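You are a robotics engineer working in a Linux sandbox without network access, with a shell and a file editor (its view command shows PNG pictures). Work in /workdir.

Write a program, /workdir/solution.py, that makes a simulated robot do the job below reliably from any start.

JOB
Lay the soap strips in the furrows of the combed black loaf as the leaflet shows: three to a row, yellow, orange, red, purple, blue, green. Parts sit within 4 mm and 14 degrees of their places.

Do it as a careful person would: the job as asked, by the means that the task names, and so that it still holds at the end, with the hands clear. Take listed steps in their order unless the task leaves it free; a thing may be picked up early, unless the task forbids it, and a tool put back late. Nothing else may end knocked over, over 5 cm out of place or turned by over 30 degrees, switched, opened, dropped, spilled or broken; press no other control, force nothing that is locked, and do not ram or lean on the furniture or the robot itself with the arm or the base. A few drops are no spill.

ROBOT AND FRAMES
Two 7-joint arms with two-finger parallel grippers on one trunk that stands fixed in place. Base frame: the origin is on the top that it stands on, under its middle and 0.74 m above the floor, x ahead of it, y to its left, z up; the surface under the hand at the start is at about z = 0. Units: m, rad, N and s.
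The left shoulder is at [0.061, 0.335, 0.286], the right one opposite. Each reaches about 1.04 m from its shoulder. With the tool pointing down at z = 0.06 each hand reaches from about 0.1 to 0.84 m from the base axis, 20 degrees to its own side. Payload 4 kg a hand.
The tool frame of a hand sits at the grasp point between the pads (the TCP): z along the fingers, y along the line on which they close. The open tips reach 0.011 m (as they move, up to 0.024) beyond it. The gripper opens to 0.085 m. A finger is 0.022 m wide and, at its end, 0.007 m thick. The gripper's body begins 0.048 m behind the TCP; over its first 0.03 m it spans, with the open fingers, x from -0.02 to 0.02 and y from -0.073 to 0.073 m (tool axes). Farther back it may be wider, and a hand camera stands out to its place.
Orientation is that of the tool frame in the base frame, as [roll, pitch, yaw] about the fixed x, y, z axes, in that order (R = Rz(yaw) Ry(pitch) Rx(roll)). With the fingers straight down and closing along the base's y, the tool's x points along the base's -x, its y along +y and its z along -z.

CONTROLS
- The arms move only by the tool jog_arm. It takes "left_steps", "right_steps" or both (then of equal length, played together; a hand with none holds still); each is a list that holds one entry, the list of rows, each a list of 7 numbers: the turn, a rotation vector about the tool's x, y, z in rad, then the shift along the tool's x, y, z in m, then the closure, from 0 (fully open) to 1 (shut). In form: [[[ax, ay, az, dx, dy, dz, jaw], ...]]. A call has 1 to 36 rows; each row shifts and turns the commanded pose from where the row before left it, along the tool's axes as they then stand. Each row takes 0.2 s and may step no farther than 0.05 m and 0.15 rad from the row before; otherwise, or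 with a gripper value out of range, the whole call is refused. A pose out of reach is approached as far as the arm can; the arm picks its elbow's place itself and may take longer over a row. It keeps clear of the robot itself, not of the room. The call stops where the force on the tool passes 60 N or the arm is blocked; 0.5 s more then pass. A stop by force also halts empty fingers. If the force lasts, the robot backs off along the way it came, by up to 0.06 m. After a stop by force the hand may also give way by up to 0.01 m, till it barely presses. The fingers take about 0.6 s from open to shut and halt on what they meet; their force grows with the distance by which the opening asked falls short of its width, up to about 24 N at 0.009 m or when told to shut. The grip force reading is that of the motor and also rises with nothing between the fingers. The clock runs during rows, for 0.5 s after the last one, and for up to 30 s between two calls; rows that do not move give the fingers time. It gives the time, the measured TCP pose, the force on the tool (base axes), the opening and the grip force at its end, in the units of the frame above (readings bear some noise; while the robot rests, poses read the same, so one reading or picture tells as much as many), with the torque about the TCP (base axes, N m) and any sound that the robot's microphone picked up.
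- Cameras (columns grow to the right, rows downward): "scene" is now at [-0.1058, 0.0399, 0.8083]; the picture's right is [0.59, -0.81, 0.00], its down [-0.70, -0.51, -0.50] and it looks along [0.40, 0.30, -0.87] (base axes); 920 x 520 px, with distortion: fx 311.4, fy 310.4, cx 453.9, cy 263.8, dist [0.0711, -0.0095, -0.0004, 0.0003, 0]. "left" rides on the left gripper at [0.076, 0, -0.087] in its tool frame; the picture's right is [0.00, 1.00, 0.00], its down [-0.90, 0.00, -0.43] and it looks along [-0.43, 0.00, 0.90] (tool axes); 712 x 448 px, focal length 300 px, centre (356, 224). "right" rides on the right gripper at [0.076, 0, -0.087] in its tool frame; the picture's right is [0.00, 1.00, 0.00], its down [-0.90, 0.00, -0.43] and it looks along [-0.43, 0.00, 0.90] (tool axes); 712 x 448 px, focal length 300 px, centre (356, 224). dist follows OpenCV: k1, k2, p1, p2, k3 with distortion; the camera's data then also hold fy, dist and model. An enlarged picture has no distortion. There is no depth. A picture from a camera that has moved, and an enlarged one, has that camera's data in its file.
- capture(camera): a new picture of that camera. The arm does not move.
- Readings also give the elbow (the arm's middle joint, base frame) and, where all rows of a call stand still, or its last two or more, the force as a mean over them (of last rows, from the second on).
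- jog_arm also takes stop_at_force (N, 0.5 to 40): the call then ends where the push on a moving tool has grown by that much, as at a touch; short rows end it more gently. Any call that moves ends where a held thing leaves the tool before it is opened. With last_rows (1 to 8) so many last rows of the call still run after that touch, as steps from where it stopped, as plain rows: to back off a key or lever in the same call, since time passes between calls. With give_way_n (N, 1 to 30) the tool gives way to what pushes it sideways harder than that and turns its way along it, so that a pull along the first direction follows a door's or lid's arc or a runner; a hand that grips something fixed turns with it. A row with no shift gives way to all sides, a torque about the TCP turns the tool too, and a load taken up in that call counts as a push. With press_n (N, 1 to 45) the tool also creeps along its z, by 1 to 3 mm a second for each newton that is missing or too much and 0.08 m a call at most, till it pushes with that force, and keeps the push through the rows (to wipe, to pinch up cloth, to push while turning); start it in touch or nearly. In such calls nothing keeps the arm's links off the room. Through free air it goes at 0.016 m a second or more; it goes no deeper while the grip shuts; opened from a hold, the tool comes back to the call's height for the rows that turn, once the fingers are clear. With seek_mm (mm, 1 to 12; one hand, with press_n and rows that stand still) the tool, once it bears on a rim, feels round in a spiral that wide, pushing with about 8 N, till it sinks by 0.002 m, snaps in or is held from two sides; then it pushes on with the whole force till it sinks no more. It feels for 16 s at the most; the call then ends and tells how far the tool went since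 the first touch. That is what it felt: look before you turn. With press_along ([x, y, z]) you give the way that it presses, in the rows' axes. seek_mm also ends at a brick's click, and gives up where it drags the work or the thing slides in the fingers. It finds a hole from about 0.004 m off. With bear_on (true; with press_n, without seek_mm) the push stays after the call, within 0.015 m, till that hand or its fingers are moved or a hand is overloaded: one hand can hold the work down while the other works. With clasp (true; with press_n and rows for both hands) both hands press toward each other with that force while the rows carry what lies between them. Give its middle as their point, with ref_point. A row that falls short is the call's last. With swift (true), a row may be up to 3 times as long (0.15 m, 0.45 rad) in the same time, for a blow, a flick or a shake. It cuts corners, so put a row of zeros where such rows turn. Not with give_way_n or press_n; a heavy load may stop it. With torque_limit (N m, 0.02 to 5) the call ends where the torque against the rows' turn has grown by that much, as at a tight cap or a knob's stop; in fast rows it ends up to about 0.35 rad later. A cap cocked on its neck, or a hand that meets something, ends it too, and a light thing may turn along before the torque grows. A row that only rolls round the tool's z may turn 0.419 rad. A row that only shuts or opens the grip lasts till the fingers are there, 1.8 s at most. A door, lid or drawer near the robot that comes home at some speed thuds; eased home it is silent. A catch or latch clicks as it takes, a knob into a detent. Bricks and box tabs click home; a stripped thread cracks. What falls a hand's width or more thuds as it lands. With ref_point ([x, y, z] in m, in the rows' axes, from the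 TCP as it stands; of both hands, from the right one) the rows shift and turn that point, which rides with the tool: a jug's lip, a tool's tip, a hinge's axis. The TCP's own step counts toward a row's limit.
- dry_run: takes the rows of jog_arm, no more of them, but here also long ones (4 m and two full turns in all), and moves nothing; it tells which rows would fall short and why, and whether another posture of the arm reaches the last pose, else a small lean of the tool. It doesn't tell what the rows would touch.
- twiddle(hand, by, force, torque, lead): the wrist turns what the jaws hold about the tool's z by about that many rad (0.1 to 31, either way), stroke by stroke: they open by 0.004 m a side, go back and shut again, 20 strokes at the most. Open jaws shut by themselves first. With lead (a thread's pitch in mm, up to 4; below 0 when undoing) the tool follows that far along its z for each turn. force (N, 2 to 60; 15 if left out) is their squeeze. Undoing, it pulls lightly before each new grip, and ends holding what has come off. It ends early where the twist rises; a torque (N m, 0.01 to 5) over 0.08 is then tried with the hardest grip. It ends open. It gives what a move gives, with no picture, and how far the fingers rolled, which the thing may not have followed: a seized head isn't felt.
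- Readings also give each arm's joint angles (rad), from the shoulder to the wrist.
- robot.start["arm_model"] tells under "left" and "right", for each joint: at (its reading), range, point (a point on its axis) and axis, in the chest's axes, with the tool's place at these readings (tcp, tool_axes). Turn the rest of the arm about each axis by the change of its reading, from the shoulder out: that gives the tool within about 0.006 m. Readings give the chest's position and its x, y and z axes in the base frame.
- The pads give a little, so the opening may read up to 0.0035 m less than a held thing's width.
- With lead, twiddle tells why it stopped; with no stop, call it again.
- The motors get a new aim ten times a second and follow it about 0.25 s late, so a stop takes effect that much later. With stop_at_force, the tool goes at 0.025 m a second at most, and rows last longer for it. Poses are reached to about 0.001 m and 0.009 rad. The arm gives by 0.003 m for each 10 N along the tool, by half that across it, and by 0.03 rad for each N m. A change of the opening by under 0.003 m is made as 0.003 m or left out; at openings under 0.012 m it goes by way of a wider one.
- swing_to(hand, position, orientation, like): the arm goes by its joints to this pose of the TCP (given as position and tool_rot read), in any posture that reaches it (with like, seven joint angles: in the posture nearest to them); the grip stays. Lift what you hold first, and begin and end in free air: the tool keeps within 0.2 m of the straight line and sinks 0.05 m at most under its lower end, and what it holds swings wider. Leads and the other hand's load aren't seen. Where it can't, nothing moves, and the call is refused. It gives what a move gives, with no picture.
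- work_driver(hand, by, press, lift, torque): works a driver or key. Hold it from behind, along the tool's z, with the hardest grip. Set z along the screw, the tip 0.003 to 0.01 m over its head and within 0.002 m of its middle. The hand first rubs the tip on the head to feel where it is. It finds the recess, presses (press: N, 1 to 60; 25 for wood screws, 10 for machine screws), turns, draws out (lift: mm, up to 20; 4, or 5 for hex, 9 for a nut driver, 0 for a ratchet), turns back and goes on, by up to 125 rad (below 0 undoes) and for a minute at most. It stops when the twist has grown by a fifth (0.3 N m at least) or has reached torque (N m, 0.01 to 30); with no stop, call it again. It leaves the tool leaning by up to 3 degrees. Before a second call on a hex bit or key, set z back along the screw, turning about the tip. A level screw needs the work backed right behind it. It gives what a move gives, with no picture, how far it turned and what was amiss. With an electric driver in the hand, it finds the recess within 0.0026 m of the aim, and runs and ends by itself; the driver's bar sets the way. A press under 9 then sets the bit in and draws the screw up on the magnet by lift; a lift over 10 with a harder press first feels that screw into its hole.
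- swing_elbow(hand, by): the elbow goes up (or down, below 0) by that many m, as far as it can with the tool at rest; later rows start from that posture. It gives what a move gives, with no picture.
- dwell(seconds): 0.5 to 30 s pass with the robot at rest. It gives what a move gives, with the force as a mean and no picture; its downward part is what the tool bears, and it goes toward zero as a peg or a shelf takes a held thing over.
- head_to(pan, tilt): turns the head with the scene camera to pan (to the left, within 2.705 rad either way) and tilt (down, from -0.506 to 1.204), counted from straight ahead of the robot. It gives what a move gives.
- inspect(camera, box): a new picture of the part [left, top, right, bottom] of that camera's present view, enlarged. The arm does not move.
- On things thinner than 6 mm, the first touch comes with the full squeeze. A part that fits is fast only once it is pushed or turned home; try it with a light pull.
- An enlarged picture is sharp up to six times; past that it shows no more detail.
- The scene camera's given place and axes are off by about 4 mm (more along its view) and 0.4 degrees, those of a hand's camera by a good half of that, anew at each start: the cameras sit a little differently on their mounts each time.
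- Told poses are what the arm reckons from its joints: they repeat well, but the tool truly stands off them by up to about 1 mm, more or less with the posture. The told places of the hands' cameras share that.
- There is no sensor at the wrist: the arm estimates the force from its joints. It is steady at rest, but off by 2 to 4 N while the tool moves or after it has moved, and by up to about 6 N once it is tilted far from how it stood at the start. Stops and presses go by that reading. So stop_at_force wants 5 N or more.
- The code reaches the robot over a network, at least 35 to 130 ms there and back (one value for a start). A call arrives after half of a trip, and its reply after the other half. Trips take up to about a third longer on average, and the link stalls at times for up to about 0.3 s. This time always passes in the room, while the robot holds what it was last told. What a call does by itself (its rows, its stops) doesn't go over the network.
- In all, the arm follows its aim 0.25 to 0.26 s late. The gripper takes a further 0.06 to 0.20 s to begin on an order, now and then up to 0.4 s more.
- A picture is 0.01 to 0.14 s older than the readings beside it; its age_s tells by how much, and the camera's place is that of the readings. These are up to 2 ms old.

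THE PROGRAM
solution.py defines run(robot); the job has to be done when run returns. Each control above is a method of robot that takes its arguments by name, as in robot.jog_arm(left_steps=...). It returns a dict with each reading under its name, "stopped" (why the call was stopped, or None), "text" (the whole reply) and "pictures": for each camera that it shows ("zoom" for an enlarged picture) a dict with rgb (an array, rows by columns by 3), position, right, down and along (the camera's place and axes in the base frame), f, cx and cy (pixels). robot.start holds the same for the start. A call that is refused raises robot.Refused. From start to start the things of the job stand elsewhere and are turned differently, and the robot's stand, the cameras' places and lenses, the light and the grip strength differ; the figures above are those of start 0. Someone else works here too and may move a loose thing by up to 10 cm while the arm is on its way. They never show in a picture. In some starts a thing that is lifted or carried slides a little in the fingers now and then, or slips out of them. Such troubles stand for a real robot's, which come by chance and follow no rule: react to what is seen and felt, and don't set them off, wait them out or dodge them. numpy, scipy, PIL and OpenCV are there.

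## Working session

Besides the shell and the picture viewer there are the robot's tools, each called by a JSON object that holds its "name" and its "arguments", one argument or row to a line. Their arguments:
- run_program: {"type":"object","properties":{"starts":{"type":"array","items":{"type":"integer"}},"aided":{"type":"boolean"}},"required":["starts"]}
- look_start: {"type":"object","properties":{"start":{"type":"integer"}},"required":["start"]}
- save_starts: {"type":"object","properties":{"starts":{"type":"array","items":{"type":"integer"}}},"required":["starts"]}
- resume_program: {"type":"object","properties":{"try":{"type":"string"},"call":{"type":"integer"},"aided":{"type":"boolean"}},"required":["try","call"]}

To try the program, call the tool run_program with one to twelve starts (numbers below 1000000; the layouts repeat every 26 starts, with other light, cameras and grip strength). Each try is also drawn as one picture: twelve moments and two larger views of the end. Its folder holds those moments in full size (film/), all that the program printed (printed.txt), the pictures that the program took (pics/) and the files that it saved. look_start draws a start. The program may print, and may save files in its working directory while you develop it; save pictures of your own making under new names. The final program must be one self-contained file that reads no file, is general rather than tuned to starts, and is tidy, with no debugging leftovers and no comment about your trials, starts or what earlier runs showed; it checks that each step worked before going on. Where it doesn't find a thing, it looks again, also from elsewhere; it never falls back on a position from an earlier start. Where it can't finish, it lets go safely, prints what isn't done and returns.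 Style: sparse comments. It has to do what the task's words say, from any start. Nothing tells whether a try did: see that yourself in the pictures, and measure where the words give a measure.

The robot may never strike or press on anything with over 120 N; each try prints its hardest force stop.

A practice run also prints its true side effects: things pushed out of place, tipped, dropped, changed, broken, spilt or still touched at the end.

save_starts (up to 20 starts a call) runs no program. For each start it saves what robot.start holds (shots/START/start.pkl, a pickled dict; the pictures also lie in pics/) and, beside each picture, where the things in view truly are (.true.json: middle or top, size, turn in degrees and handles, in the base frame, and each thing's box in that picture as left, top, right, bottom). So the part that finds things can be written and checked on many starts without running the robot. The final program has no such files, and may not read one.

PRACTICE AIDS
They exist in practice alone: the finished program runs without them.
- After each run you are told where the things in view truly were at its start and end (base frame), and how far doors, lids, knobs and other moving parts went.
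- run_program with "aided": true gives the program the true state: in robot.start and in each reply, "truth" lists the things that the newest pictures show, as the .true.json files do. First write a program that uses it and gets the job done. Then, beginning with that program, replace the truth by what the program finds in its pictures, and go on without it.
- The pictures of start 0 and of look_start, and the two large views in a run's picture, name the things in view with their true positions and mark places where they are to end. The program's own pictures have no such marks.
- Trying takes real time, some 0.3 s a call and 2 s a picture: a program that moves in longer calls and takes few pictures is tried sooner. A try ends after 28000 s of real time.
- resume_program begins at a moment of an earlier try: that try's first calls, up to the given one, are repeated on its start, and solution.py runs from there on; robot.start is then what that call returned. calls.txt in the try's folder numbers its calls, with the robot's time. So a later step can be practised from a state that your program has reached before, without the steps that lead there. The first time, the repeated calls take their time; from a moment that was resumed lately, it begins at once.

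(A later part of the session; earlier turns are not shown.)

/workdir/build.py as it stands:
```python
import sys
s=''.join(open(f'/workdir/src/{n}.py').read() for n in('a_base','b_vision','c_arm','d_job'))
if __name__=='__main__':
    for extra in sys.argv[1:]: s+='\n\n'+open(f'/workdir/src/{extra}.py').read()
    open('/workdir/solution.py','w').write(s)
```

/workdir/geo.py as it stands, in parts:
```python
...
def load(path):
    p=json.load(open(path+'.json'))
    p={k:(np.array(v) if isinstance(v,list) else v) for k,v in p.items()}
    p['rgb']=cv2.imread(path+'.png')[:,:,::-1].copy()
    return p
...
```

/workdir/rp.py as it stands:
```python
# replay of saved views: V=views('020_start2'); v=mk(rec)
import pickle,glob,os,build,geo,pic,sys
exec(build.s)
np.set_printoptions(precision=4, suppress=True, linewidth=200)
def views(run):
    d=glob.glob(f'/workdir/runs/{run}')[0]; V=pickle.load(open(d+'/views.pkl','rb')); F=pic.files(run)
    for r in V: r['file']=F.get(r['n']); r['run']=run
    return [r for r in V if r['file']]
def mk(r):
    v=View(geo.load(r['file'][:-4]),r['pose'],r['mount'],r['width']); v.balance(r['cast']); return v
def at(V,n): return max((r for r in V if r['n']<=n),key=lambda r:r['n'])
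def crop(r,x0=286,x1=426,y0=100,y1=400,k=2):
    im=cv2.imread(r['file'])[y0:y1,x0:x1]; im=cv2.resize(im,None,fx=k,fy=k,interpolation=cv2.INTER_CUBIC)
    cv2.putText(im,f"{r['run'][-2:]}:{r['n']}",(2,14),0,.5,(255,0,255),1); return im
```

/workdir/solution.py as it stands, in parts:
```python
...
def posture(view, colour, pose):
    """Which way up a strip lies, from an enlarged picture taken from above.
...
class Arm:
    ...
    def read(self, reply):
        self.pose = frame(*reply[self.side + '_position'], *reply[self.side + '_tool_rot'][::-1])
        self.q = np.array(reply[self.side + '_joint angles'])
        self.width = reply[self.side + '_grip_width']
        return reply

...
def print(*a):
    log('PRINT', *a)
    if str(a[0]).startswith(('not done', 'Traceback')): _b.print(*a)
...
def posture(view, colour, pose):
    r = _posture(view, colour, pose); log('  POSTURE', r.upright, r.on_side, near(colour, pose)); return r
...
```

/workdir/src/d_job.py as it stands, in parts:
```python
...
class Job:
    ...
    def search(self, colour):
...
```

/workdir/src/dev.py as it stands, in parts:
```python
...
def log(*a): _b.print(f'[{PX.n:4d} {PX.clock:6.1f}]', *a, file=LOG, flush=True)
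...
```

```bash
cd /workdir && cat > t.py <<'E'
from rp import *
R=pickle.load(open('roll.pkl','rb'))
R.sort(key=lambda r:(r['run'],r['n']))
import collections
C=collections.Counter()
# hover -> posture; next grip has turn (side) ; next hover has new state
for i,r in enumerate(R):
    if r['kind']!='hover' or r['state'] is None: continue
    v=mk(r); p=posture(v,r['colour'],r['strip'])
    st=int(round(r['state']/45))*45
    C[(st,bool(p.upright),bool(p.on_side))]+=1
    g=next((x for x in R[i+1:i+4] if x['kind']=='grip' and x['run']==r['run'] and x['colour']==r['colour']),None)
    h=next((x for x in R[i+1:i+6] if x['kind']=='hover' and x['run']==r['run']),None)
    if st==90 and g is not None and 'turn' in g and h is not None and h['colour']==r['colour'] and h['n']>g['n'] and h['state'] is not None:
        s=np.sign(p.top@g['strip'][:3,1])
        C[('side*top',int(s*g['turn']),int(round(h['state']/45))*45)]+=1
for k in sorted(C,key=str): print(k,C[k])
E
python t.py; python build.py dev; python -c "
import ast;ast.parse(open('/workdir/solution.py').read())"
```

```text
('side*top', -1, 180) 17
('side*top', 1, 0) 21
(0, True, False) 52
(135, False, False) 2
(180, False, False) 17
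(90, False, True) 43
```

```bash
cd /workdir && echo "CAP = 230" > src/x_short.py && python build.py dev x_short
```

```text
(no output)
```

{"name": "run_program", "arguments": {
  "starts": [1,7,22],
  "aided": true
}}

```text
start 1: the program ran to its end; ended at 233 s after 169 calls; force stops 0; side effects: rb orange2 is still touched; picture: runs/024_start1/film.png
truly, at the start (base frame, m): yellow soap strip middle [0.247, 0.063, 0.007], turned 4.0 degrees; yellow soap strip middle [0.166, 0.355, 0.007], turned 175.0 degrees; yellow soap strip middle [0.31, 0.358, 0.007], turned 69.0 degrees; orange soap strip middle [0.134, -0.043, 0.007], turned -82.0 degrees; orange soap strip middle [0.245, -0.072, 0.007], turned -8.0 degrees; orange soap strip middle [0.38, -0.15, 0.007], turned -5.0 degrees; red soap strip middle [0.144, -0.173, 0.007], turned 29.0 degrees; red soap strip middle [0.157, 0.091, 0.007], turned -86.0 degrees; red soap strip middle [0.242, -0.016, 0.007], turned 2.0 degrees; purple soap strip middle [0.261, 0.28, 0.007], turned -85.0 degrees; purple soap strip middle [0.441, 0.318, 0.007], turned 158.0 degrees; purple soap strip middle [0.236, 0.026, 0.007], turned 0.0 degrees; blue soap strip middle [0.261, 0.181, 0.007], turned -12.0 degrees; blue soap strip middle [0.254, -0.152, 0.007], turned -7.0 degrees; blue soap strip middle [0.462, -0.207, 0.007], turned 149.0 degrees; green soap strip middle [0.205, -0.241, 0.007], turned -18.0 degrees
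truly, at the end (base frame, m): yellow soap strip middle [0.426, -0.016, 0.099], turned -90.0 degrees; orange soap strip middle [0.411, 0.081, 0.099], turned -90.0 degrees; orange soap strip middle [0.411, -0.016, 0.099], turned -90.0 degrees; orange soap strip middle [0.181, 0.192, 0.069], turned 90.0 degrees; red soap strip middle [0.144, -0.173, 0.007], turned 29.0 degrees; red soap strip middle [0.157, 0.091, 0.007], turned -86.0 degrees; red soap strip middle [0.242, -0.016, 0.007], turned 2.0 degrees; purple soap strip middle [0.236, 0.026, 0.007], turned 0.0 degrees; blue soap strip middle [0.261, 0.181, 0.007], turned -12.0 degrees; blue soap strip middle [0.254, -0.152, 0.007], turned -7.0 degrees; blue soap strip middle [0.462, -0.207, 0.007], turned 149.0 degrees; green soap strip middle [0.205, -0.241, 0.007], turned -18.0 degrees; green soap strip middle [0.136, 0.184, 0.007], turned -21.0 degrees; wire cradle middle [0.389, 0.083, 0.057], turned -90.0 degrees; combed loaf middle [0.389, 0.081, 0.053], turned -90.0 degrees; bath oil vial middle [0.049, 0.469, 0.034], turned -90.0 degrees
not done: CAP

start 7: the program ran to its end; ended at 231 s after 153 calls; force stops 0; side effects: none; picture: runs/024_start7/film.png
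truly, at the start (base frame, m): yellow soap strip middle [0.26, 0.553, 0.007], turned -170.0 degrees; yellow soap strip middle [0.273, 0.769, 0.007], turned 3.0 degrees; yellow soap strip middle [0.407, 0.7, 0.007], turned -3.0 degrees; orange soap strip middle [0.249, 0.599, 0.007], turned 3.0 degrees; orange soap strip middle [0.254, 0.33, 0.007], turned 0.0 degrees; orange soap strip middle [0.382, 0.27, 0.007], turned 4.0 degrees; red soap strip middle [0.212, 0.128, 0.007], turned -57.0 degrees; red soap strip middle [0.079, 0.696, 0.007], turned -83.0 degrees; red soap strip middle [0.219, 0.366, 0.007], turned -1.0 degrees; purple soap strip middle [0.29, 0.718, 0.007], turned 4.0 degrees; purple soap strip middle [0.453, 0.755, 0.007], turned 0.0 degrees; purple soap strip middle [0.106, 0.499, 0.007], turned -54.0 degrees; blue soap strip middle [0.141, 0.594, 0.007], turned -137.0 degrees; blue soap strip middle [0.195, 0.236, 0.007], turned -111.0 degrees; blue soap strip middle [0.476, 0.209, 0.007], turned -143.0 degrees; green soap strip middle [0.315, 0.217, 0.007], turned 10.0 degrees
truly, at the end (base frame, m): yellow soap strip middle [0.426, 0.482, 0.099], turned 90.0 degrees; yellow soap strip middle [0.426, 0.383, 0.099], turned -90.0 degrees; yellow soap strip middle [0.426, 0.579, 0.099], turned -90.0 degrees; orange soap strip middle [0.411, 0.383, 0.099], turned -90.0 degrees; orange soap strip middle [0.541, 0.181, 0.007], turned 30.0 degrees; orange soap strip middle [0.382, 0.27, 0.007], turned 4.0 degrees; red soap strip middle [0.212, 0.128, 0.007], turned -57.0 degrees; red soap strip middle [0.079, 0.696, 0.007], turned -83.0 degrees; red soap strip middle [0.219, 0.366, 0.007], turned -1.0 degrees; purple soap strip middle [0.18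, 0.692, 0.007], turned 30.0 degrees; purple soap strip middle [0.453, 0.755, 0.007], turned 0.0 degrees; purple soap strip middle [0.106, 0.499, 0.007], turned -54.0 degrees; blue soap strip middle [0.195, 0.236, 0.007], turned -111.0 degrees; blue soap strip middle [0.476, 0.209, 0.007], turned -143.0 degrees; green soap strip middle [0.315, 0.217, 0.007], turned 10.0 degrees; green soap strip middle [0.256, 0.652, 0.007], turned 11.0 degrees
not done: CAP

start 22: the program ran to its end; ended at 231 s after 119 calls; force stops 0; side effects: none; picture: runs/024_start22/film.png
truly, at the start (base frame, m): yellow soap strip middle [0.215, 0.258, 0.007], turned 174.0 degrees; yellow soap strip middle [0.129, 0.565, 0.007], turned -19.0 degrees; yellow soap strip middle [0.416, 0.496, 0.007], turned -6.0 degrees; orange soap strip middle [0.24, 0.429, 0.007], turned -14.0 degrees; orange soap strip middle [0.26, 0.133, 0.007], turned -18.0 degrees; orange soap strip middle [0.135, 0.057, 0.007], turned 177.0 degrees; red soap strip middle [0.268, 0.051, 0.007], turned -17.0 degrees; red soap strip middle [0.089, 0.215, 0.007], turned 74.0 degrees; purple soap strip middle [0.291, 0.547, 0.007], turned 27.0 degrees; purple soap strip middle [0.437, 0.576, 0.007], turned -1.0 degrees; purple soap strip middle [0.213, 0.222, 0.007], turned 1.0 degrees; blue soap strip middle [0.189, 0.322, 0.007], turned 149.0 degrees; blue soap strip middle [0.222, -0.083, 0.007], turned -6.0 degrees; blue soap strip middle [0.38, 0.034, 0.007], turned 159.0 degrees; green soap strip middle [0.224, -0.037, 0.007], turned 1.0 degrees; green soap strip middle [0.233, 0.487, 0.007], turned 13.0 degrees
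truly, at the end (base frame, m): yellow soap strip middle [0.215, 0.258, 0.007], turned 174.0 degrees; yellow soap strip middle [0.426, 0.183, 0.099], turned -90.0 degrees; yellow soap strip middle [0.45, 0.493, 0.007], turned -6.0 degrees; orange soap strip middle [0.45, -0.018, 0.007], turned -150.0 degrees; orange soap strip middle [0.26, 0.133, 0.007], turned -18.0 degrees; orange soap strip middle [0.135, 0.057, 0.007], turned 177.0 degrees; red soap strip middle [0.268, 0.051, 0.007], turned -17.0 degrees; red soap strip middle [0.129, 0.485, 0.007], turned 41.0 degrees; red soap strip middle [0.089, 0.215, 0.007], turned 74.0 degrees; purple soap strip middle [0.291, 0.547, 0.007], turned 27.0 degrees; purple soap strip middle [0.437, 0.576, 0.007], turned -1.0 degrees; purple soap strip middle [0.213, 0.222, 0.007], turned 1.0 degrees; blue soap strip middle [0.189, 0.322, 0.007], turned 149.0 degrees; blue soap strip middle [0.222, -0.083, 0.007], turned -6.0 degrees; blue soap strip middle [0.38, 0.034, 0.007], turned 159.0 degrees; green soap strip middle [0.224, -0.037, 0.007], turned 1.0 degrees
not done: CAP
```

```bash
cd /workdir; for s in 1 7 22; do echo == $s; cut -c1-170 runs/024_start$s/log.txt | grep -v "ends\|park"; done
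```

```text
== 1
[   0    0.0] calibrate left
[  20   26.2]   mould [0.3898 0.0807] 0.25 mount [-0.0005 -0.0026 -0.0021  0.0031  0.0018  0.0014] cast [1.0545 1.0232 0.9224] views 6
[  20   26.2] survey
[  26   37.3]   known 18 seen 0.64 True yellow(0.247,0.062,4) red(0.156,0.090,94) purple(0.236,0.026,-180) green(0.137,0.182,159) purple(0.261,0.279,96) green(0.256,0.117
[  26   37.3] calibrate right
[  47   69.4]   mould [0.3892 0.0815] 0.19 mount [ 0.0019 -0.0008  0.0006 -0.0036 -0.0007 -0.0023] cast [1.0318 1.0285 0.9393] views 6
[  47   69.4] pick yellow(0.164,0.355,175)
[  50   73.8] look_at yellow(0.164,0.355,175) right
[  53   75.5]   -> None 
[  53   75.5] pick yellow(0.163,0.356,175)
[  62   86.5]   -> <right direct=False gap=23 w=0.0129 at=-0.005 p=12 r=0> held [0.0013 0.    ] q [ 1.415  1.208  0.644  0.473 -0.801  1.616 -1.225]
[  62   86.5] set_down right
[  69   94.7] pick yellow(0.179,0.261,30)
[  77  103.4]   -> <right direct=True gap=24 w=0.0129 at=0.000 p=0 r=0> held [-0.0004 -0.0003] q [ 1.691  0.927  0.709  1.164 -0.579  1.246 -0.475]
[  77  103.4] lay <right direct=True gap=24 w=0.0129 at=0.000 p=0 r=0> (0, 0)
[  87  114.8]   judge (0, 0) True true [0.6 0.5] z 0.099 yaw -90.0 tilt 0
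[  87  114.8] pick yellow(0.311,0.357,69)
[  95  125.3]   -> <right direct=True gap=12 w=0.0129 at=-0.023 p=0 r=0> held [ 0.0227 -0.0014] q [ 1.299  1.227  0.497  0.356 -0.461  1.599  0.08 ]
[  95  125.3] lay <right direct=True gap=12 w=0.0129 at=-0.023 p=0 r=0> (0, 1)
[ 103  134.4]   judge (0, 1) True true [ 0.7 -0.5] z 0.099 yaw 90.0 tilt 0
[ 103  134.4] pick yellow(0.247,0.064,4)
[ 112  148.2]   -> <right direct=True gap=4 w=0.0129 at=0.023 p=0 r=0> held [ 0.0236 -0.0003] q [ 1.127  0.541  0.079  1.785 -0.063  0.813  2.187]
[ 112  148.2] lay <right direct=True gap=4 w=0.0129 at=0.023 p=0 r=0> (0, 2)
[ 123  162.2]   judge (0, 2) True true [ 1.  -0.9] z 0.099 yaw -90.0 tilt 0
[ 123  162.2] pick orange(0.245,-0.073,172)
[ 131  173.3]   -> <right direct=True gap=20 w=0.0129 at=0.000 p=0 r=0> held [-0.     -0.0002] q [ 1.054  0.319  0.143  2.199 -0.084  0.623  2.154]
[ 131  173.3] lay <right direct=True gap=20 w=0.0129 at=0.000 p=0 r=0> (1, 0)
[ 142  185.0]   judge (1, 0) True true [-0.   0.4] z 0.099 yaw -90.0 tilt 0
[ 142  185.0] pick orange(0.135,-0.045,98)
[ 150  194.5]   -> <right direct=True gap=17 w=0.0129 at=-0.012 p=0 r=0> held [ 0.012 -0.001] q [ 1.707  0.278  0.494  2.3   -0.222  0.607  0.665]
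[ 150  194.5] lay <right direct=True gap=17 w=0.0129 at=-0.012 p=0 r=0> (1, 1)
[ 158  202.2]   judge (1, 1) True true [ 0.2 -0.5] z 0.099 yaw -90.0 tilt 0
[ 158  202.2] pick orange(0.381,-0.151,175)
[ 167  226.6]   -> <left direct=False gap=9 w=0.0129 at=0.050 p=-48 r=0> held [0.0142 0.    ] q [ 1.836  0.833  0.326  1.862  1.018  0.714 -2.396]
[ 167  226.6] set_down left
[ 170  232.5] PRINT not done: CAP
[ 170  232.5] END {'dry_run': 33, 'jog_arm': 93, 'capture': 44} cpu 16
== 7
[   0    0.0] calibrate left
[  20   27.4]   mould [0.3894 0.4816] -0.0 mount [-0.0013 -0.0001  0.002   0.0003  0.0002 -0.001 ] cast [1.0271 1.0175 0.9557] views 6
[  20   27.4] survey
[  26   37.5]   known 18 seen 0.65 True yellow(0.275,0.770,3) blue(0.477,0.208,37) green(0.257,0.653,11) orange(0.250,0.599,3) yellow(0.261,0.554,10) purple(0.292,0.719,4
[  26   37.5] drag yellow(0.409,0.701,177)
[  26   37.5] pick purple(0.292,0.719,4)
[  33   51.5]   -> <left direct=False gap=14 w=0.0128 at=0.000 p=0 r=0> held [ 0. -0.] q [-1.096  0.555 -0.084  1.763  0.058  0.824  0.916]
[  33   51.5] set_down left list
[  40   59.3] drag yellow(0.408,0.703,-179)
[  40   59.3] look_at yellow(0.408,0.703,-179) left
[  43   64.2] drag yellow(0.408,0.700,177)
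[  51   82.4] pick yellow(0.274,0.769,3)
[  59   93.5]   -> <left direct=True gap=16 w=0.0128 at=0.000 p=0 r=0> held [0.0002 0.0006] q [-1.175  0.623 -0.086  1.63   0.066  0.894  1.012]
[  59   93.5] lay <left direct=True gap=16 w=0.0128 at=0.000 p=0 r=0> (0, 0)
[  67  103.6]   judge (0, 0) True true [ 0.8 -0.8] z 0.099 yaw -90.0 tilt 0
[  67  103.6] pick yellow(0.260,0.554,10)
[  77  122.9]   -> <left direct=True gap=10 w=0.0128 at=0.000 p=0 r=0> held [0.0013 0.0005] q [-0.52   0.305  0.403  2.25  -0.208  0.625 -2.241]
[  77  122.9] lay <left direct=True gap=10 w=0.0128 at=0.000 p=0 r=0> (0, 1)
[  85  133.2]   judge (0, 1) True true [1.  0.5] z 0.099 yaw 90.0 tilt 0
[  85  133.2] pick yellow(0.368,0.700,177)
[  93  147.5]   -> <left direct=False gap=13 w=0.0128 at=0.046 p=-36 r=0> held [-0.021  0.   ] q [-1.311  0.616  0.258  2.058 -1.121  0.89  -0.641]
[  93  147.5] set_down left
[ 100  155.6] pick yellow(0.300,0.752,180)
[ 108  165.0]   -> <left direct=True gap=25 w=0.0128 at=0.000 p=0 r=0> held [0.0006 0.0004] q [-0.661  0.67   0.632  1.665 -0.466  0.962 -1.681]
[ 108  165.0] lay <left direct=True gap=25 w=0.0128 at=0.000 p=0 r=0> (0, 2)
[ 118  176.9]   judge (0, 2) True true [ 0.9 -0.5] z 0.099 yaw -90.0 tilt 0
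[ 118  176.9] pick orange(0.250,0.599,3)
[ 126  187.6]   -> <left direct=True gap=15 w=0.0128 at=0.000 p=0 r=0> held [0.0011 0.0004] q [-0.431  0.387  0.681  2.178 -0.384  0.689 -1.813]
[ 126  187.6] lay <left direct=True gap=15 w=0.0128 at=0.000 p=0 r=0> (1, 0)
[ 137  200.5]   judge (1, 0) True true [ 0.  -0.2] z 0.099 yaw -90.0 tilt 0
[ 137  200.5] pick orange(0.254,0.330,1)
[ 148  221.9]   -> <right direct=False gap=4 w=0.0132 at=-0.023 p=0 r=10> held [ 0.023 -0.   ] q [ 1.391  0.883  0.22   1.117 -0.26   0.998 -1.14 ]
[ 148  221.9] set_down right
[ 154  230.4] PRINT not done: CAP
[ 154  230.4] END {'dry_run': 26, 'jog_arm': 92, 'capture': 36} cpu 22
== 22
[   0    0.0] calibrate left
[  20   24.8]   mould [0.3892 0.2815] 0.11 mount [-0.0017 -0.0023  0.0022 -0.0021  0.0026 -0.0003] cast [1.0294 1.022  0.9484] views 6
[  20   24.8] survey
[  29   41.0]   known 18 seen 0.7 True yellow(0.215,0.258,175) orange(0.239,0.429,166) red(0.088,0.215,75) purple(0.212,0.223,-178) blue(0.188,0.322,149) green(0.282,0.34
[  29   41.0] drag green(0.282,0.343,94)
[  29   41.0] pick orange(0.239,0.429,166)
[  39   65.6]   -> <left direct=False gap=9 w=0.0132 at=-0.023 p=0 r=10> held [ 0.023 -0.   ] q [ 0.38   0.799  1.628  2.356 -0.853  1.241 -1.093]
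[  39   65.6] set_down left list
[  46   77.9] drag green(0.283,0.342,93)
[  46   77.9] look_at green(0.283,0.342,93) right
[  52   99.0] drag green(0.283,0.345,94)
[  64  138.0] drag yellow(0.416,0.496,174)
[  64  138.0] look_at yellow(0.416,0.496,174) left
[  67  145.0] drag yellow(0.417,0.496,174)
[  75  161.1] pick yellow(0.457,0.496,174)
[  79  171.1]   -> None 
[  79  171.1] pick yellow(0.128,0.566,162)
[  86  180.9]   -> <left direct=False gap=11 w=0.0132 at=-0.012 p=0 r=5> held [ 0.012 -0.   ] q [-0.642  0.314  0.747  2.314 -0.312  0.71  -1.185]
[  86  180.9] set_down left
[  93  194.5] pick yellow(0.541,-0.018,30)
[ 101  202.6]   -> <left direct=True gap=16 w=0.0127 at=0.000 p=0 r=0> held [-0.001  -0.0001] q [ 0.597  0.834 -0.051  1.194  0.037  1.112 -1.18 ]
[ 101  202.6] lay <left direct=True gap=16 w=0.0127 at=0.000 p=0 r=0> (0, 0)
[ 111  213.3]   judge (0, 0) True true [ 0.5 -0.4] z 0.099 yaw -90.0 tilt 0
[ 111  213.3] pick yellow(0.216,0.258,174)
[ 120  230.6] PRINT not done: CAP
[ 120  230.6] END {'dry_run': 26, 'jog_arm': 68, 'capture': 26} cpu 34
```

```bash
cd /workdir && python build.py dev && cat > rep.py <<'E'
import sys,glob,re
import numpy as np
for d in sorted(glob.glob(f'/workdir/runs/{sys.argv[1]}_start*'),key=lambda d:int(d.split('start')[-1])):
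    try: L=open(d+'/log.txt').read().split('\n')
    except Exception as e: print(d,'no log'); continue
    J=[l for l in L if 'judge' in l]
    E=[[float(x) for x in re.search(r'true \[([^\]]*)\]',l).group(1).split()] for l in J if 'true [' in l]
    E=np.array(E) if E else np.zeros((1,2))
    cnt=lambda k:sum(k in l for l in L)
    print('==',d.split('/')[-1],L[-2][:14],'judged',len(J),'false',sum(' False' in l for l in J),'max',np.abs(E).max(0),'mean',E.mean(0).round(1),'tilt',[l.split('tilt')[1] for l in J if 'tilt' in l and float(l.split('tilt')[1])>6],{k:cnt('] '+k) for k in('pick','set_down','drag','look_at','shove','turn_over','retrieve','tidy_loaf','calibrate','refind','swing','forget') if cnt('] '+k)})
    for l in L:
        if any(k in l for k in('PRINT','BUG','REFUSED','STOP','SOUND','REACH','Error')) or 'judge' in l and ' False' in l: print('   ',l[:170])
E
```

```text
(no output)
```

{"name": "run_program", "arguments": {
  "starts": [0,1,2,3,4,5,6,7,8],
  "aided": true
}}

```text
start 0: the program ran to its end; ended at 786 s after 568 calls; force stops 0; side effects: none; picture: runs/025_start0/film.png
truly, at the start (base frame, m): yellow soap strip middle [0.269, 0.417, 0.007], turned -41.0 degrees; yellow soap strip middle [0.281, 0.745, 0.007], turned 127.0 degrees; yellow soap strip middle [0.118, 0.621, 0.007], turned -65.0 degrees; orange soap strip middle [0.391, 0.706, 0.007], turned -23.0 degrees; orange soap strip middle [0.244, 0.329, 0.007], turned 19.0 degrees; orange soap strip middle [0.153, 0.162, 0.007], turned 151.0 degrees; red soap strip middle [0.239, 0.245, 0.007], turned 19.0 degrees; red soap strip middle [0.23, 0.536, 0.007], turned 4.0 degrees; red soap strip middle [0.49, 0.424, 0.007], turned -67.0 degrees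; purple soap strip middle [0.054, 0.66, 0.007], turned -81.0 degrees; purple soap strip middle [0.443, 0.789, 0.007], turned -1.0 degrees; blue soap strip middle [0.265, 0.581, 0.007], turned 0.0 degrees; blue soap strip middle [0.166, 0.263, 0.007], turned -85.0 degrees; blue soap strip middle [0.38, 0.231, 0.007], turned 105.0 degrees; green soap strip middle [0.281, 0.148, 0.007], turned 7.0 degrees; green soap strip middle [0.263, 0.648, 0.007], turned -10.0 degrees
truly, at the end (base frame, m): yellow soap strip middle [0.426, 0.58, 0.099], turned -90.0 degrees; yellow soap strip middle [0.426, 0.385, 0.099], turned 90.0 degrees; yellow soap strip middle [0.426, 0.481, 0.099], turned -90.0 degrees; orange soap strip middle [0.411, 0.578, 0.099], turned -90.0 degrees; orange soap strip middle [0.412, 0.481, 0.099], turned 90.0 degrees; orange soap strip middle [0.411, 0.382, 0.099], turned 90.0 degrees; red soap strip middle [0.396, 0.477, 0.099], turned 90.0 degrees; red soap strip middle [0.397, 0.382, 0.099], turned -90.0 degrees; red soap strip middle [0.397, 0.575, 0.099], turned 90.0 degrees; purple soap strip middle [0.382, 0.383, 0.099], turned 90.0 degrees; purple soap strip middle [0.382, 0.482, 0.099], turned -90.0 degrees; purple soap strip middle [0.382, 0.579, 0.099], turned 90.0 degrees; blue soap strip middle [0.367, 0.384, 0.099], turned -90.0 degrees; blue soap strip middle [0.367, 0.578, 0.099], turned -90.0 degrees; blue soap strip middle [0.367, 0.481, 0.099], turned 90.0 degrees; green soap strip middle [0.352, 0.383, 0.099], turned 90.0 degrees

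start 1: the program ran to its end; ended at 656 s after 491 calls; force stops 0; side effects: none; picture: runs/025_start1/film.png
truly, at the start (base frame, m): yellow soap strip middle [0.247, 0.063, 0.007], turned 4.0 degrees; yellow soap strip middle [0.166, 0.355, 0.007], turned 175.0 degrees; yellow soap strip middle [0.31, 0.358, 0.007], turned 69.0 degrees; orange soap strip middle [0.134, -0.043, 0.007], turned -82.0 degrees; orange soap strip middle [0.245, -0.072, 0.007], turned -8.0 degrees; orange soap strip middle [0.38, -0.15, 0.007], turned -5.0 degrees; red soap strip middle [0.144, -0.173, 0.007], turned 29.0 degrees; red soap strip middle [0.157, 0.091, 0.007], turned -86.0 degrees; red soap strip middle [0.242, -0.016, 0.007], turned 2.0 degrees; purple soap strip middle [0.261, 0.28, 0.007], turned -85.0 degrees; purple soap strip middle [0.441, 0.318, 0.007], turned 158.0 degrees; purple soap strip middle [0.236, 0.026, 0.007], turned 0.0 degrees; blue soap strip middle [0.261, 0.181, 0.007], turned -12.0 degrees; blue soap strip middle [0.254, -0.152, 0.007], turned -7.0 degrees; blue soap strip middle [0.462, -0.207, 0.007], turned 149.0 degrees; green soap strip middle [0.205, -0.241, 0.007], turned -18.0 degrees
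truly, at the end (base frame, m): yellow soap strip middle [0.426, 0.081, 0.099], turned -90.0 degrees; yellow soap strip middle [0.426, -0.017, 0.099], turned -90.0 degrees; yellow soap strip middle [0.426, 0.18, 0.099], turned 90.0 degrees; orange soap strip middle [0.412, 0.081, 0.099], turned -90.0 degrees; orange soap strip middle [0.411, -0.016, 0.099], turned -90.0 degrees; orange soap strip middle [0.411, 0.178, 0.099], turned 90.0 degrees; red soap strip middle [0.397, 0.179, 0.099], turned 90.0 degrees; red soap strip middle [0.397, -0.017, 0.099], turned -89.0 degrees; red soap strip middle [0.397, 0.081, 0.099], turned -90.0 degrees; purple soap strip middle [0.382, 0.082, 0.099], turned -90.0 degrees; purple soap strip middle [0.382, 0.178, 0.099], turned 90.0 degrees; purple soap strip middle [0.382, -0.017, 0.099], turned 90.0 degrees; blue soap strip middle [0.366, 0.179, 0.099], turned -90.0 degrees; blue soap strip middle [0.367, 0.082, 0.099], turned 90.0 degrees; blue soap strip middle [0.367, -0.018, 0.099], turned 90.0 degrees; green soap strip middle [0.352, 0.177, 0.099], turned 90.0 degrees

start 2: the program ran to its end; ended at 811 s after 547 calls; force stops 1, the hardest at 60 N; side effects: none; picture: runs/025_start2/film.png
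truly, at the start (base frame, m): yellow soap strip middle [0.238, 0.054, 0.007], turned 8.0 degrees; yellow soap strip middle [0.192, 0.386, 0.007], turned -157.0 degrees; yellow soap strip middle [0.38, 0.31, 0.007], turned -12.0 degrees; orange soap strip middle [0.264, 0.249, 0.007], turned 161.0 degrees; orange soap strip middle [0.124, 0.069, 0.007], turned -119.0 degrees; orange soap strip middle [0.387, -0.151, 0.007], turned 6.0 degrees; red soap strip middle [0.302, -0.225, 0.007], turned 104.0 degrees; red soap strip middle [0.258, 0.182, 0.007], turned 5.0 degrees; red soap strip middle [0.441, -0.256, 0.007], turned -173.0 degrees; purple soap strip middle [0.076, 0.237, 0.007], turned -155.0 degrees; purple soap strip middle [0.504, 0.344, 0.007], turned 4.0 degrees; purple soap strip middle [0.123, -0.045, 0.007], turned 108.0 degrees; blue soap strip middle [0.216, -0.076, 0.007], turned 12.0 degrees; blue soap strip middle [0.116, -0.18, 0.007], turned -103.0 degrees; blue soap strip middle [0.449, -0.2, 0.007], turned 20.0 degrees; green soap strip middle [0.206, -0.214, 0.007], turned -159.0 degrees
truly, at the end (base frame, m): yellow soap strip middle [0.426, -0.018, 0.099], turned 90.0 degrees; yellow soap strip middle [0.426, 0.08, 0.099], turned -90.0 degrees; yellow soap strip middle [0.426, 0.178, 0.099], turned -90.0 degrees; orange soap strip middle [0.411, 0.081, 0.099], turned 90.0 degrees; orange soap strip middle [0.411, -0.016, 0.099], turned 90.0 degrees; orange soap strip middle [0.412, 0.179, 0.099], turned 90.0 degrees; red soap strip middle [0.396, -0.017, 0.099], turned 90.0 degrees; red soap strip middle [0.396, 0.078, 0.099], turned -90.0 degrees; red soap strip middle [0.396, 0.178, 0.099], turned -90.0 degrees; purple soap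 strip middle [0.381, 0.179, 0.099], turned 90.0 degrees; purple soap strip middle [0.381, 0.083, 0.099], turned -90.0 degrees; purple soap strip middle [0.382, -0.016, 0.099], turned 90.0 degrees; blue soap strip middle [0.367, 0.081, 0.099], turned -90.0 degrees; blue soap strip middle [0.367, 0.178, 0.099], turned -90.0 degrees; blue soap strip middle [0.367, -0.016, 0.099], turned 90.0 degrees; green soap strip middle [0.351, -0.017, 0.099], turned -90.0 degrees

start 3: the program ran to its end; ended at 889 s after 614 calls; force stops 0; side effects: none; picture: runs/025_start3/film.png
truly, at the start (base frame, m): yellow soap strip middle [0.256, 0.248, 0.007], turned 1.0 degrees; yellow soap strip middle [0.396, 0.542, 0.007], turned -160.0 degrees; orange soap strip middle [0.256, 0.432, 0.007], turned -11.0 degrees; orange soap strip middle [0.136, 0.159, 0.007], turned 117.0 degrees; orange soap strip middle [0.338, 0.002, 0.007], turned -170.0 degrees; red soap strip middle [0.138, 0.039, 0.007], turned -162.0 degrees; red soap strip middle [0.26, 0.371, 0.007], turned -21.0 degrees; red soap strip middle [0.259, 0.116, 0.007], turned 18.0 degrees; purple soap strip middle [0.507, 0.398, 0.007], turned -90.0 degrees; purple soap strip middle [0.235, 0.193, 0.007], turned -15.0 degrees; blue soap strip middle [0.137, 0.303, 0.007], turned -104.0 degrees; blue soap strip middle [0.18, -0.054, 0.007], turned 113.0 degrees; blue soap strip middle [0.474, -0.011, 0.007], turned 91.0 degrees; green soap strip middle [0.326, 0.06, 0.007], turned 163.0 degrees; green soap strip middle [0.276, 0.51, 0.007], turned 18.0 degrees; green soap strip middle [0.247, 0.303, 0.007], turned 0.0 degrees
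truly, at the end (base frame, m): yellow soap strip middle [0.425, 0.378, 0.099], turned -90.0 degrees; yellow soap strip middle [0.426, 0.281, 0.099], turned -90.0 degrees; yellow soap strip middle [0.426, 0.182, 0.099], turned 90.0 degrees; orange soap strip middle [0.411, 0.282, 0.099], turned -90.0 degrees; orange soap strip middle [0.411, 0.379, 0.099], turned -90.0 degrees; orange soap strip middle [0.411, 0.183, 0.099], turned -90.0 degrees; red soap strip middle [0.396, 0.182, 0.099], turned -90.0 degrees; red soap strip middle [0.396, 0.376, 0.099], turned -90.0 degrees; red soap strip middle [0.397, 0.277, 0.099], turned 90.0 degrees; purple soap strip middle [0.382, 0.379, 0.099], turned -90.0 degrees; purple soap strip middle [0.382, 0.281, 0.099], turned 90.0 degrees; purple soap strip middle [0.381, 0.182, 0.099], turned 90.0 degrees; blue soap strip middle [0.366, 0.379, 0.099], turned -90.0 degrees; blue soap strip middle [0.367, 0.281, 0.099], turned 91.0 degrees; blue soap strip middle [0.366, 0.183, 0.099], turned 90.0 degrees; green soap strip middle [0.352, 0.379, 0.099], turned -90.0 degrees

start 4: the program ran to its end; ended at 893 s after 682 calls; force stops 0; side effects: none; picture: runs/025_start4/film.png
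truly, at the start (base frame, m): yellow soap strip middle [0.298, 0.005, 0.007], turned -113.0 degrees; yellow soap strip middle [0.202, 0.559, 0.007], turned -3.0 degrees; yellow soap strip middle [0.123, 0.6, 0.007], turned -170.0 degrees; orange soap strip middle [0.174, 0.437, 0.007], turned -14.0 degrees; orange soap strip middle [0.262, 0.145, 0.007], turned -4.0 degrees; orange soap strip middle [0.151, 0.268, 0.007], turned -84.0 degrees; red soap strip middle [0.374, -0.012, 0.007], turned 73.0 degrees; red soap strip middle [0.23, 0.352, 0.007], turned 8.0 degrees; red soap strip middle [0.231, 0.202, 0.007], turned 168.0 degrees; purple soap strip middle [0.326, 0.549, 0.007], turned -150.0 degrees; purple soap strip middle [0.257, 0.255, 0.007], turned -166.0 degrees; blue soap strip middle [0.235, 0.392, 0.007], turned 1.0 degrees; blue soap strip middle [0.216, 0.091, 0.007], turned -19.0 degrees; blue soap strip middle [0.466, 0.035, 0.007], turned 70.0 degrees; green soap strip middle [0.174, -0.005, 0.007], turned 74.0 degrees; green soap strip middle [0.249, 0.477, 0.007], turned 1.0 degrees
truly, at the end (base frame, m): yellow soap strip middle [0.426, 0.183, 0.099], turned -91.0 degrees; yellow soap strip middle [0.426, 0.28, 0.099], turned -90.0 degrees; yellow soap strip middle [0.426, 0.378, 0.099], turned -90.0 degrees; orange soap strip middle [0.411, 0.377, 0.099], turned -90.0 degrees; orange soap strip middle [0.411, 0.281, 0.099], turned 91.0 degrees; orange soap strip middle [0.411, 0.184, 0.099], turned 90.0 degrees; red soap strip middle [0.396, 0.183, 0.099], turned 90.0 degrees; red soap strip middle [0.397, 0.378, 0.099], turned 90.0 degrees; red soap strip middle [0.396, 0.278, 0.099], turned -90.0 degrees; purple soap strip middle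 [0.381, 0.281, 0.099], turned 90.0 degrees; purple soap strip middle [0.381, 0.183, 0.099], turned 90.0 degrees; purple soap strip middle [0.381, 0.378, 0.099], turned -90.0 degrees; blue soap strip middle [0.367, 0.378, 0.099], turned -89.0 degrees; blue soap strip middle [0.367, 0.28, 0.099], turned 90.0 degrees; blue soap strip middle [0.366, 0.183, 0.099], turned 90.0 degrees; green soap strip middle [0.351, 0.182, 0.099], turned 90.0 degrees

start 5: the program ran to its end; ended at 757 s after 537 calls; force stops 0; side effects: none; picture: runs/025_start5/film.png
truly, at the start (base frame, m): yellow soap strip middle [0.375, 0.016, 0.007], turned -94.0 degrees; yellow soap strip middle [0.266, 0.484, 0.007], turned 174.0 degrees; yellow soap strip middle [0.497, 0.532, 0.007], turned -1.0 degrees; orange soap strip middle [0.265, 0.434, 0.007], turned 5.0 degrees; orange soap strip middle [0.255, 0.073, 0.007], turned -18.0 degrees; orange soap strip middle [0.236, -0.087, 0.007], turned 0.0 degrees; red soap strip middle [0.464, 0.044, 0.007], turned 30.0 degrees; red soap strip middle [0.265, 0.185, 0.007], turned -18.0 degrees; purple soap strip middle [0.22, 0.328, 0.007], turned 2.0 degrees; purple soap strip middle [0.369, 0.533, 0.007], turned -127.0 degrees; purple soap strip middle [0.094, 0.207, 0.007], turned 70.0 degrees; blue soap strip middle [0.255, 0.378, 0.007], turned 1.0 degrees; blue soap strip middle [0.251, -0.004, 0.007], turned -157.0 degrees; blue soap strip middle [0.044, 0.121, 0.007], turned 99.0 degrees; green soap strip middle [0.57, -0.032, 0.007], turned -176.0 degrees; green soap strip middle [0.225, 0.252, 0.007], turned 160.0 degrees
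truly, at the end (base frame, m): yellow soap strip middle [0.426, 0.183, 0.099], turned -90.0 degrees; yellow soap strip middle [0.426, 0.379, 0.099], turned 90.0 degrees; yellow soap strip middle [0.427, 0.281, 0.099], turned -90.0 degrees; orange soap strip middle [0.411, 0.378, 0.099], turned -90.0 degrees; orange soap strip middle [0.412, 0.279, 0.099], turned 90.0 degrees; orange soap strip middle [0.411, 0.182, 0.099], turned 90.0 degrees; red soap strip middle [0.397, 0.28, 0.099], turned 90.0 degrees; red soap strip middle [0.396, 0.182, 0.099], turned 90.0 degrees; red soap strip middle [0.396, 0.379, 0.099], turned 90.0 degrees; purple soap strip middle [0.382, 0.281, 0.099], turned -90.0 degrees; purple soap strip middle [0.381, 0.183, 0.099], turned 90.0 degrees; purple soap strip middle [0.382, 0.378, 0.099], turned 90.0 degrees; blue soap strip middle [0.366, 0.379, 0.099], turned 90.0 degrees; blue soap strip middle [0.367, 0.183, 0.099], turned -90.0 degrees; blue soap strip middle [0.366, 0.281, 0.099], turned 90.0 degrees; green soap strip middle [0.352, 0.183, 0.099], turned -90.0 degrees

start 6: the program ran to its end; ended at 664 s after 490 calls; force stops 0; side effects: none; picture: runs/025_start6/film.png
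truly, at the start (base frame, m): yellow soap strip middle [0.253, 0.028, 0.007], turned -2.0 degrees; yellow soap strip middle [0.103, 0.207, 0.007], turned -84.0 degrees; yellow soap strip middle [0.369, 0.328, 0.007], turned 136.0 degrees; orange soap strip middle [0.264, 0.189, 0.007], turned -15.0 degrees; orange soap strip middle [0.268, -0.077, 0.007], turned 24.0 degrees; orange soap strip middle [0.375, -0.163, 0.007], turned 171.0 degrees; red soap strip middle [0.125, -0.082, 0.007], turned 24.0 degrees; red soap strip middle [0.254, 0.089, 0.007], turned 15.0 degrees; red soap strip middle [0.501, 0.005, 0.007], turned -86.0 degrees; purple soap strip middle [0.262, 0.336, 0.007], turned 46.0 degrees; purple soap strip middle [0.473, 0.359, 0.007], turned -151.0 degrees; purple soap strip middle [0.253, -0.013, 0.007], turned 9.0 degrees; blue soap strip middle [0.261, 0.234, 0.007], turned -4.0 degrees; blue soap strip middle [0.321, -0.246, 0.007], turned 22.0 degrees; blue soap strip middle [0.531, -0.238, 0.007], turned 121.0 degrees; green soap strip middle [0.179, -0.168, 0.007], turned 144.0 degrees
truly, at the end (base frame, m): yellow soap strip middle [0.426, -0.017, 0.099], turned 90.0 degrees; yellow soap strip middle [0.426, 0.179, 0.099], turned 90.0 degrees; yellow soap strip middle [0.426, 0.081, 0.099], turned 89.0 degrees; orange soap strip middle [0.411, -0.017, 0.099], turned -90.0 degrees; orange soap strip middle [0.411, 0.081, 0.099], turned -90.0 degrees; orange soap strip middle [0.411, 0.18, 0.099], turned -90.0 degrees; red soap strip middle [0.397, 0.079, 0.099], turned 90.0 degrees; red soap strip middle [0.396, -0.017, 0.099], turned -90.0 degrees; red soap strip middle [0.396, 0.178, 0.099], turned -90.0 degrees; purple soap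 strip middle [0.382, -0.018, 0.099], turned 90.0 degrees; purple soap strip middle [0.382, 0.179, 0.099], turned -90.0 degrees; purple soap strip middle [0.381, 0.08, 0.099], turned -90.0 degrees; blue soap strip middle [0.367, -0.019, 0.099], turned -90.0 degrees; blue soap strip middle [0.366, 0.179, 0.099], turned 90.0 degrees; blue soap strip middle [0.367, 0.082, 0.099], turned -90.0 degrees; green soap strip middle [0.352, 0.179, 0.099], turned -90.0 degrees

start 7: the program ran to its end; ended at 737 s after 510 calls; force stops 0; side effects: none; picture: runs/025_start7/film.png
truly, at the start (base frame, m): yellow soap strip middle [0.26, 0.553, 0.007], turned -170.0 degrees; yellow soap strip middle [0.273, 0.769, 0.007], turned 3.0 degrees; yellow soap strip middle [0.407, 0.7, 0.007], turned -3.0 degrees; orange soap strip middle [0.249, 0.599, 0.007], turned 3.0 degrees; orange soap strip middle [0.254, 0.33, 0.007], turned 0.0 degrees; orange soap strip middle [0.382, 0.27, 0.007], turned 4.0 degrees; red soap strip middle [0.212, 0.128, 0.007], turned -57.0 degrees; red soap strip middle [0.079, 0.696, 0.007], turned -83.0 degrees; red soap strip middle [0.219, 0.366, 0.007], turned -1.0 degrees; purple soap strip middle [0.29, 0.718, 0.007], turned 4.0 degrees; purple soap strip middle [0.453, 0.755, 0.007], turned 0.0 degrees; purple soap strip middle [0.106, 0.499, 0.007], turned -54.0 degrees; blue soap strip middle [0.141, 0.594, 0.007], turned -137.0 degrees; blue soap strip middle [0.195, 0.236, 0.007], turned -111.0 degrees; blue soap strip middle [0.476, 0.209, 0.007], turned -143.0 degrees; green soap strip middle [0.315, 0.217, 0.007], turned 10.0 degrees
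truly, at the end (base frame, m): yellow soap strip middle [0.426, 0.482, 0.099], turned 90.0 degrees; yellow soap strip middle [0.426, 0.383, 0.099], turned -90.0 degrees; yellow soap strip middle [0.425, 0.58, 0.099], turned -90.0 degrees; orange soap strip middle [0.411, 0.383, 0.099], turned -90.0 degrees; orange soap strip middle [0.411, 0.481, 0.099], turned 90.0 degrees; orange soap strip middle [0.411, 0.579, 0.099], turned 90.0 degrees; red soap strip middle [0.397, 0.478, 0.099], turned 90.0 degrees; red soap strip middle [0.397, 0.383, 0.099], turned 90.0 degrees; red soap strip middle [0.396, 0.577, 0.099], turned 90.0 degrees; purple soap strip middle [0.382, 0.481, 0.099], turned -90.0 degrees; purple soap strip middle [0.381, 0.383, 0.099], turned -90.0 degrees; purple soap strip middle [0.381, 0.579, 0.099], turned -90.0 degrees; blue soap strip middle [0.366, 0.481, 0.099], turned -90.0 degrees; blue soap strip middle [0.366, 0.579, 0.099], turned -90.0 degrees; blue soap strip middle [0.367, 0.383, 0.099], turned -90.0 degrees; green soap strip middle [0.352, 0.481, 0.099], turned 90.0 degrees

start 8: the program ran to its end; ended at 1234 s after 980 calls; force stops 0; side effects: none; picture: runs/025_start8/film.png
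truly, at the start (base frame, m): yellow soap strip middle [0.088, -0.159, 0.007], turned 77.0 degrees; yellow soap strip middle [0.304, 0.32, 0.007], turned -18.0 degrees; yellow soap strip middle [0.361, 0.379, 0.007], turned -13.0 degrees; orange soap strip middle [0.15, 0.019, 0.007], turned 69.0 degrees; orange soap strip middle [0.22, -0.078, 0.007], turned -3.0 degrees; orange soap strip middle [0.48, -0.148, 0.007], turned -79.0 degrees; red soap strip middle [0.149, -0.265, 0.007], turned -166.0 degrees; red soap strip middle [0.24, 0.142, 0.007], turned 1.0 degrees; red soap strip middle [0.26, 0.014, 0.007], turned -11.0 degrees; purple soap strip middle [0.092, 0.165, 0.007], turned 129.0 degrees; purple soap strip middle [0.177, 0.388, 0.007], turned 13.0 degrees; purple soap strip middle [0.239, 0.075, 0.007], turned 13.0 degrees; blue soap strip middle [0.222, 0.209, 0.007], turned 12.0 degrees; blue soap strip middle [0.209, -0.139, 0.007], turned 19.0 degrees; blue soap strip middle [0.391, -0.254, 0.007], turned 1.0 degrees; green soap strip middle [0.409, -0.167, 0.007], turned -70.0 degrees
truly, at the end (base frame, m): yellow soap strip middle [0.426, -0.017, 0.099], turned 90.0 degrees; yellow soap strip middle [0.426, 0.18, 0.099], turned -90.0 degrees; yellow soap strip middle [0.427, 0.081, 0.099], turned -90.0 degrees; orange soap strip middle [0.411, -0.017, 0.099], turned 90.0 degrees; orange soap strip middle [0.412, 0.081, 0.099], turned -90.0 degrees; orange soap strip middle [0.411, 0.179, 0.099], turned 90.0 degrees; red soap strip middle [0.397, 0.177, 0.099], turned -90.0 degrees; red soap strip middle [0.397, 0.08, 0.099], turned -90.0 degrees; red soap strip middle [0.397, -0.017, 0.099], turned -90.0 degrees; purple soap strip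 middle [0.382, 0.081, 0.099], turned 90.0 degrees; purple soap strip middle [0.382, 0.18, 0.099], turned 91.0 degrees; purple soap strip middle [0.382, -0.015, 0.099], turned -90.0 degrees; blue soap strip middle [0.367, -0.018, 0.099], turned -90.0 degrees; blue soap strip middle [0.367, 0.178, 0.099], turned 90.0 degrees; blue soap strip middle [0.367, 0.08, 0.099], turned 90.0 degrees; green soap strip middle [0.352, -0.018, 0.099], turned -89.0 degrees
not done: green strip 3 is not in its furrow
```

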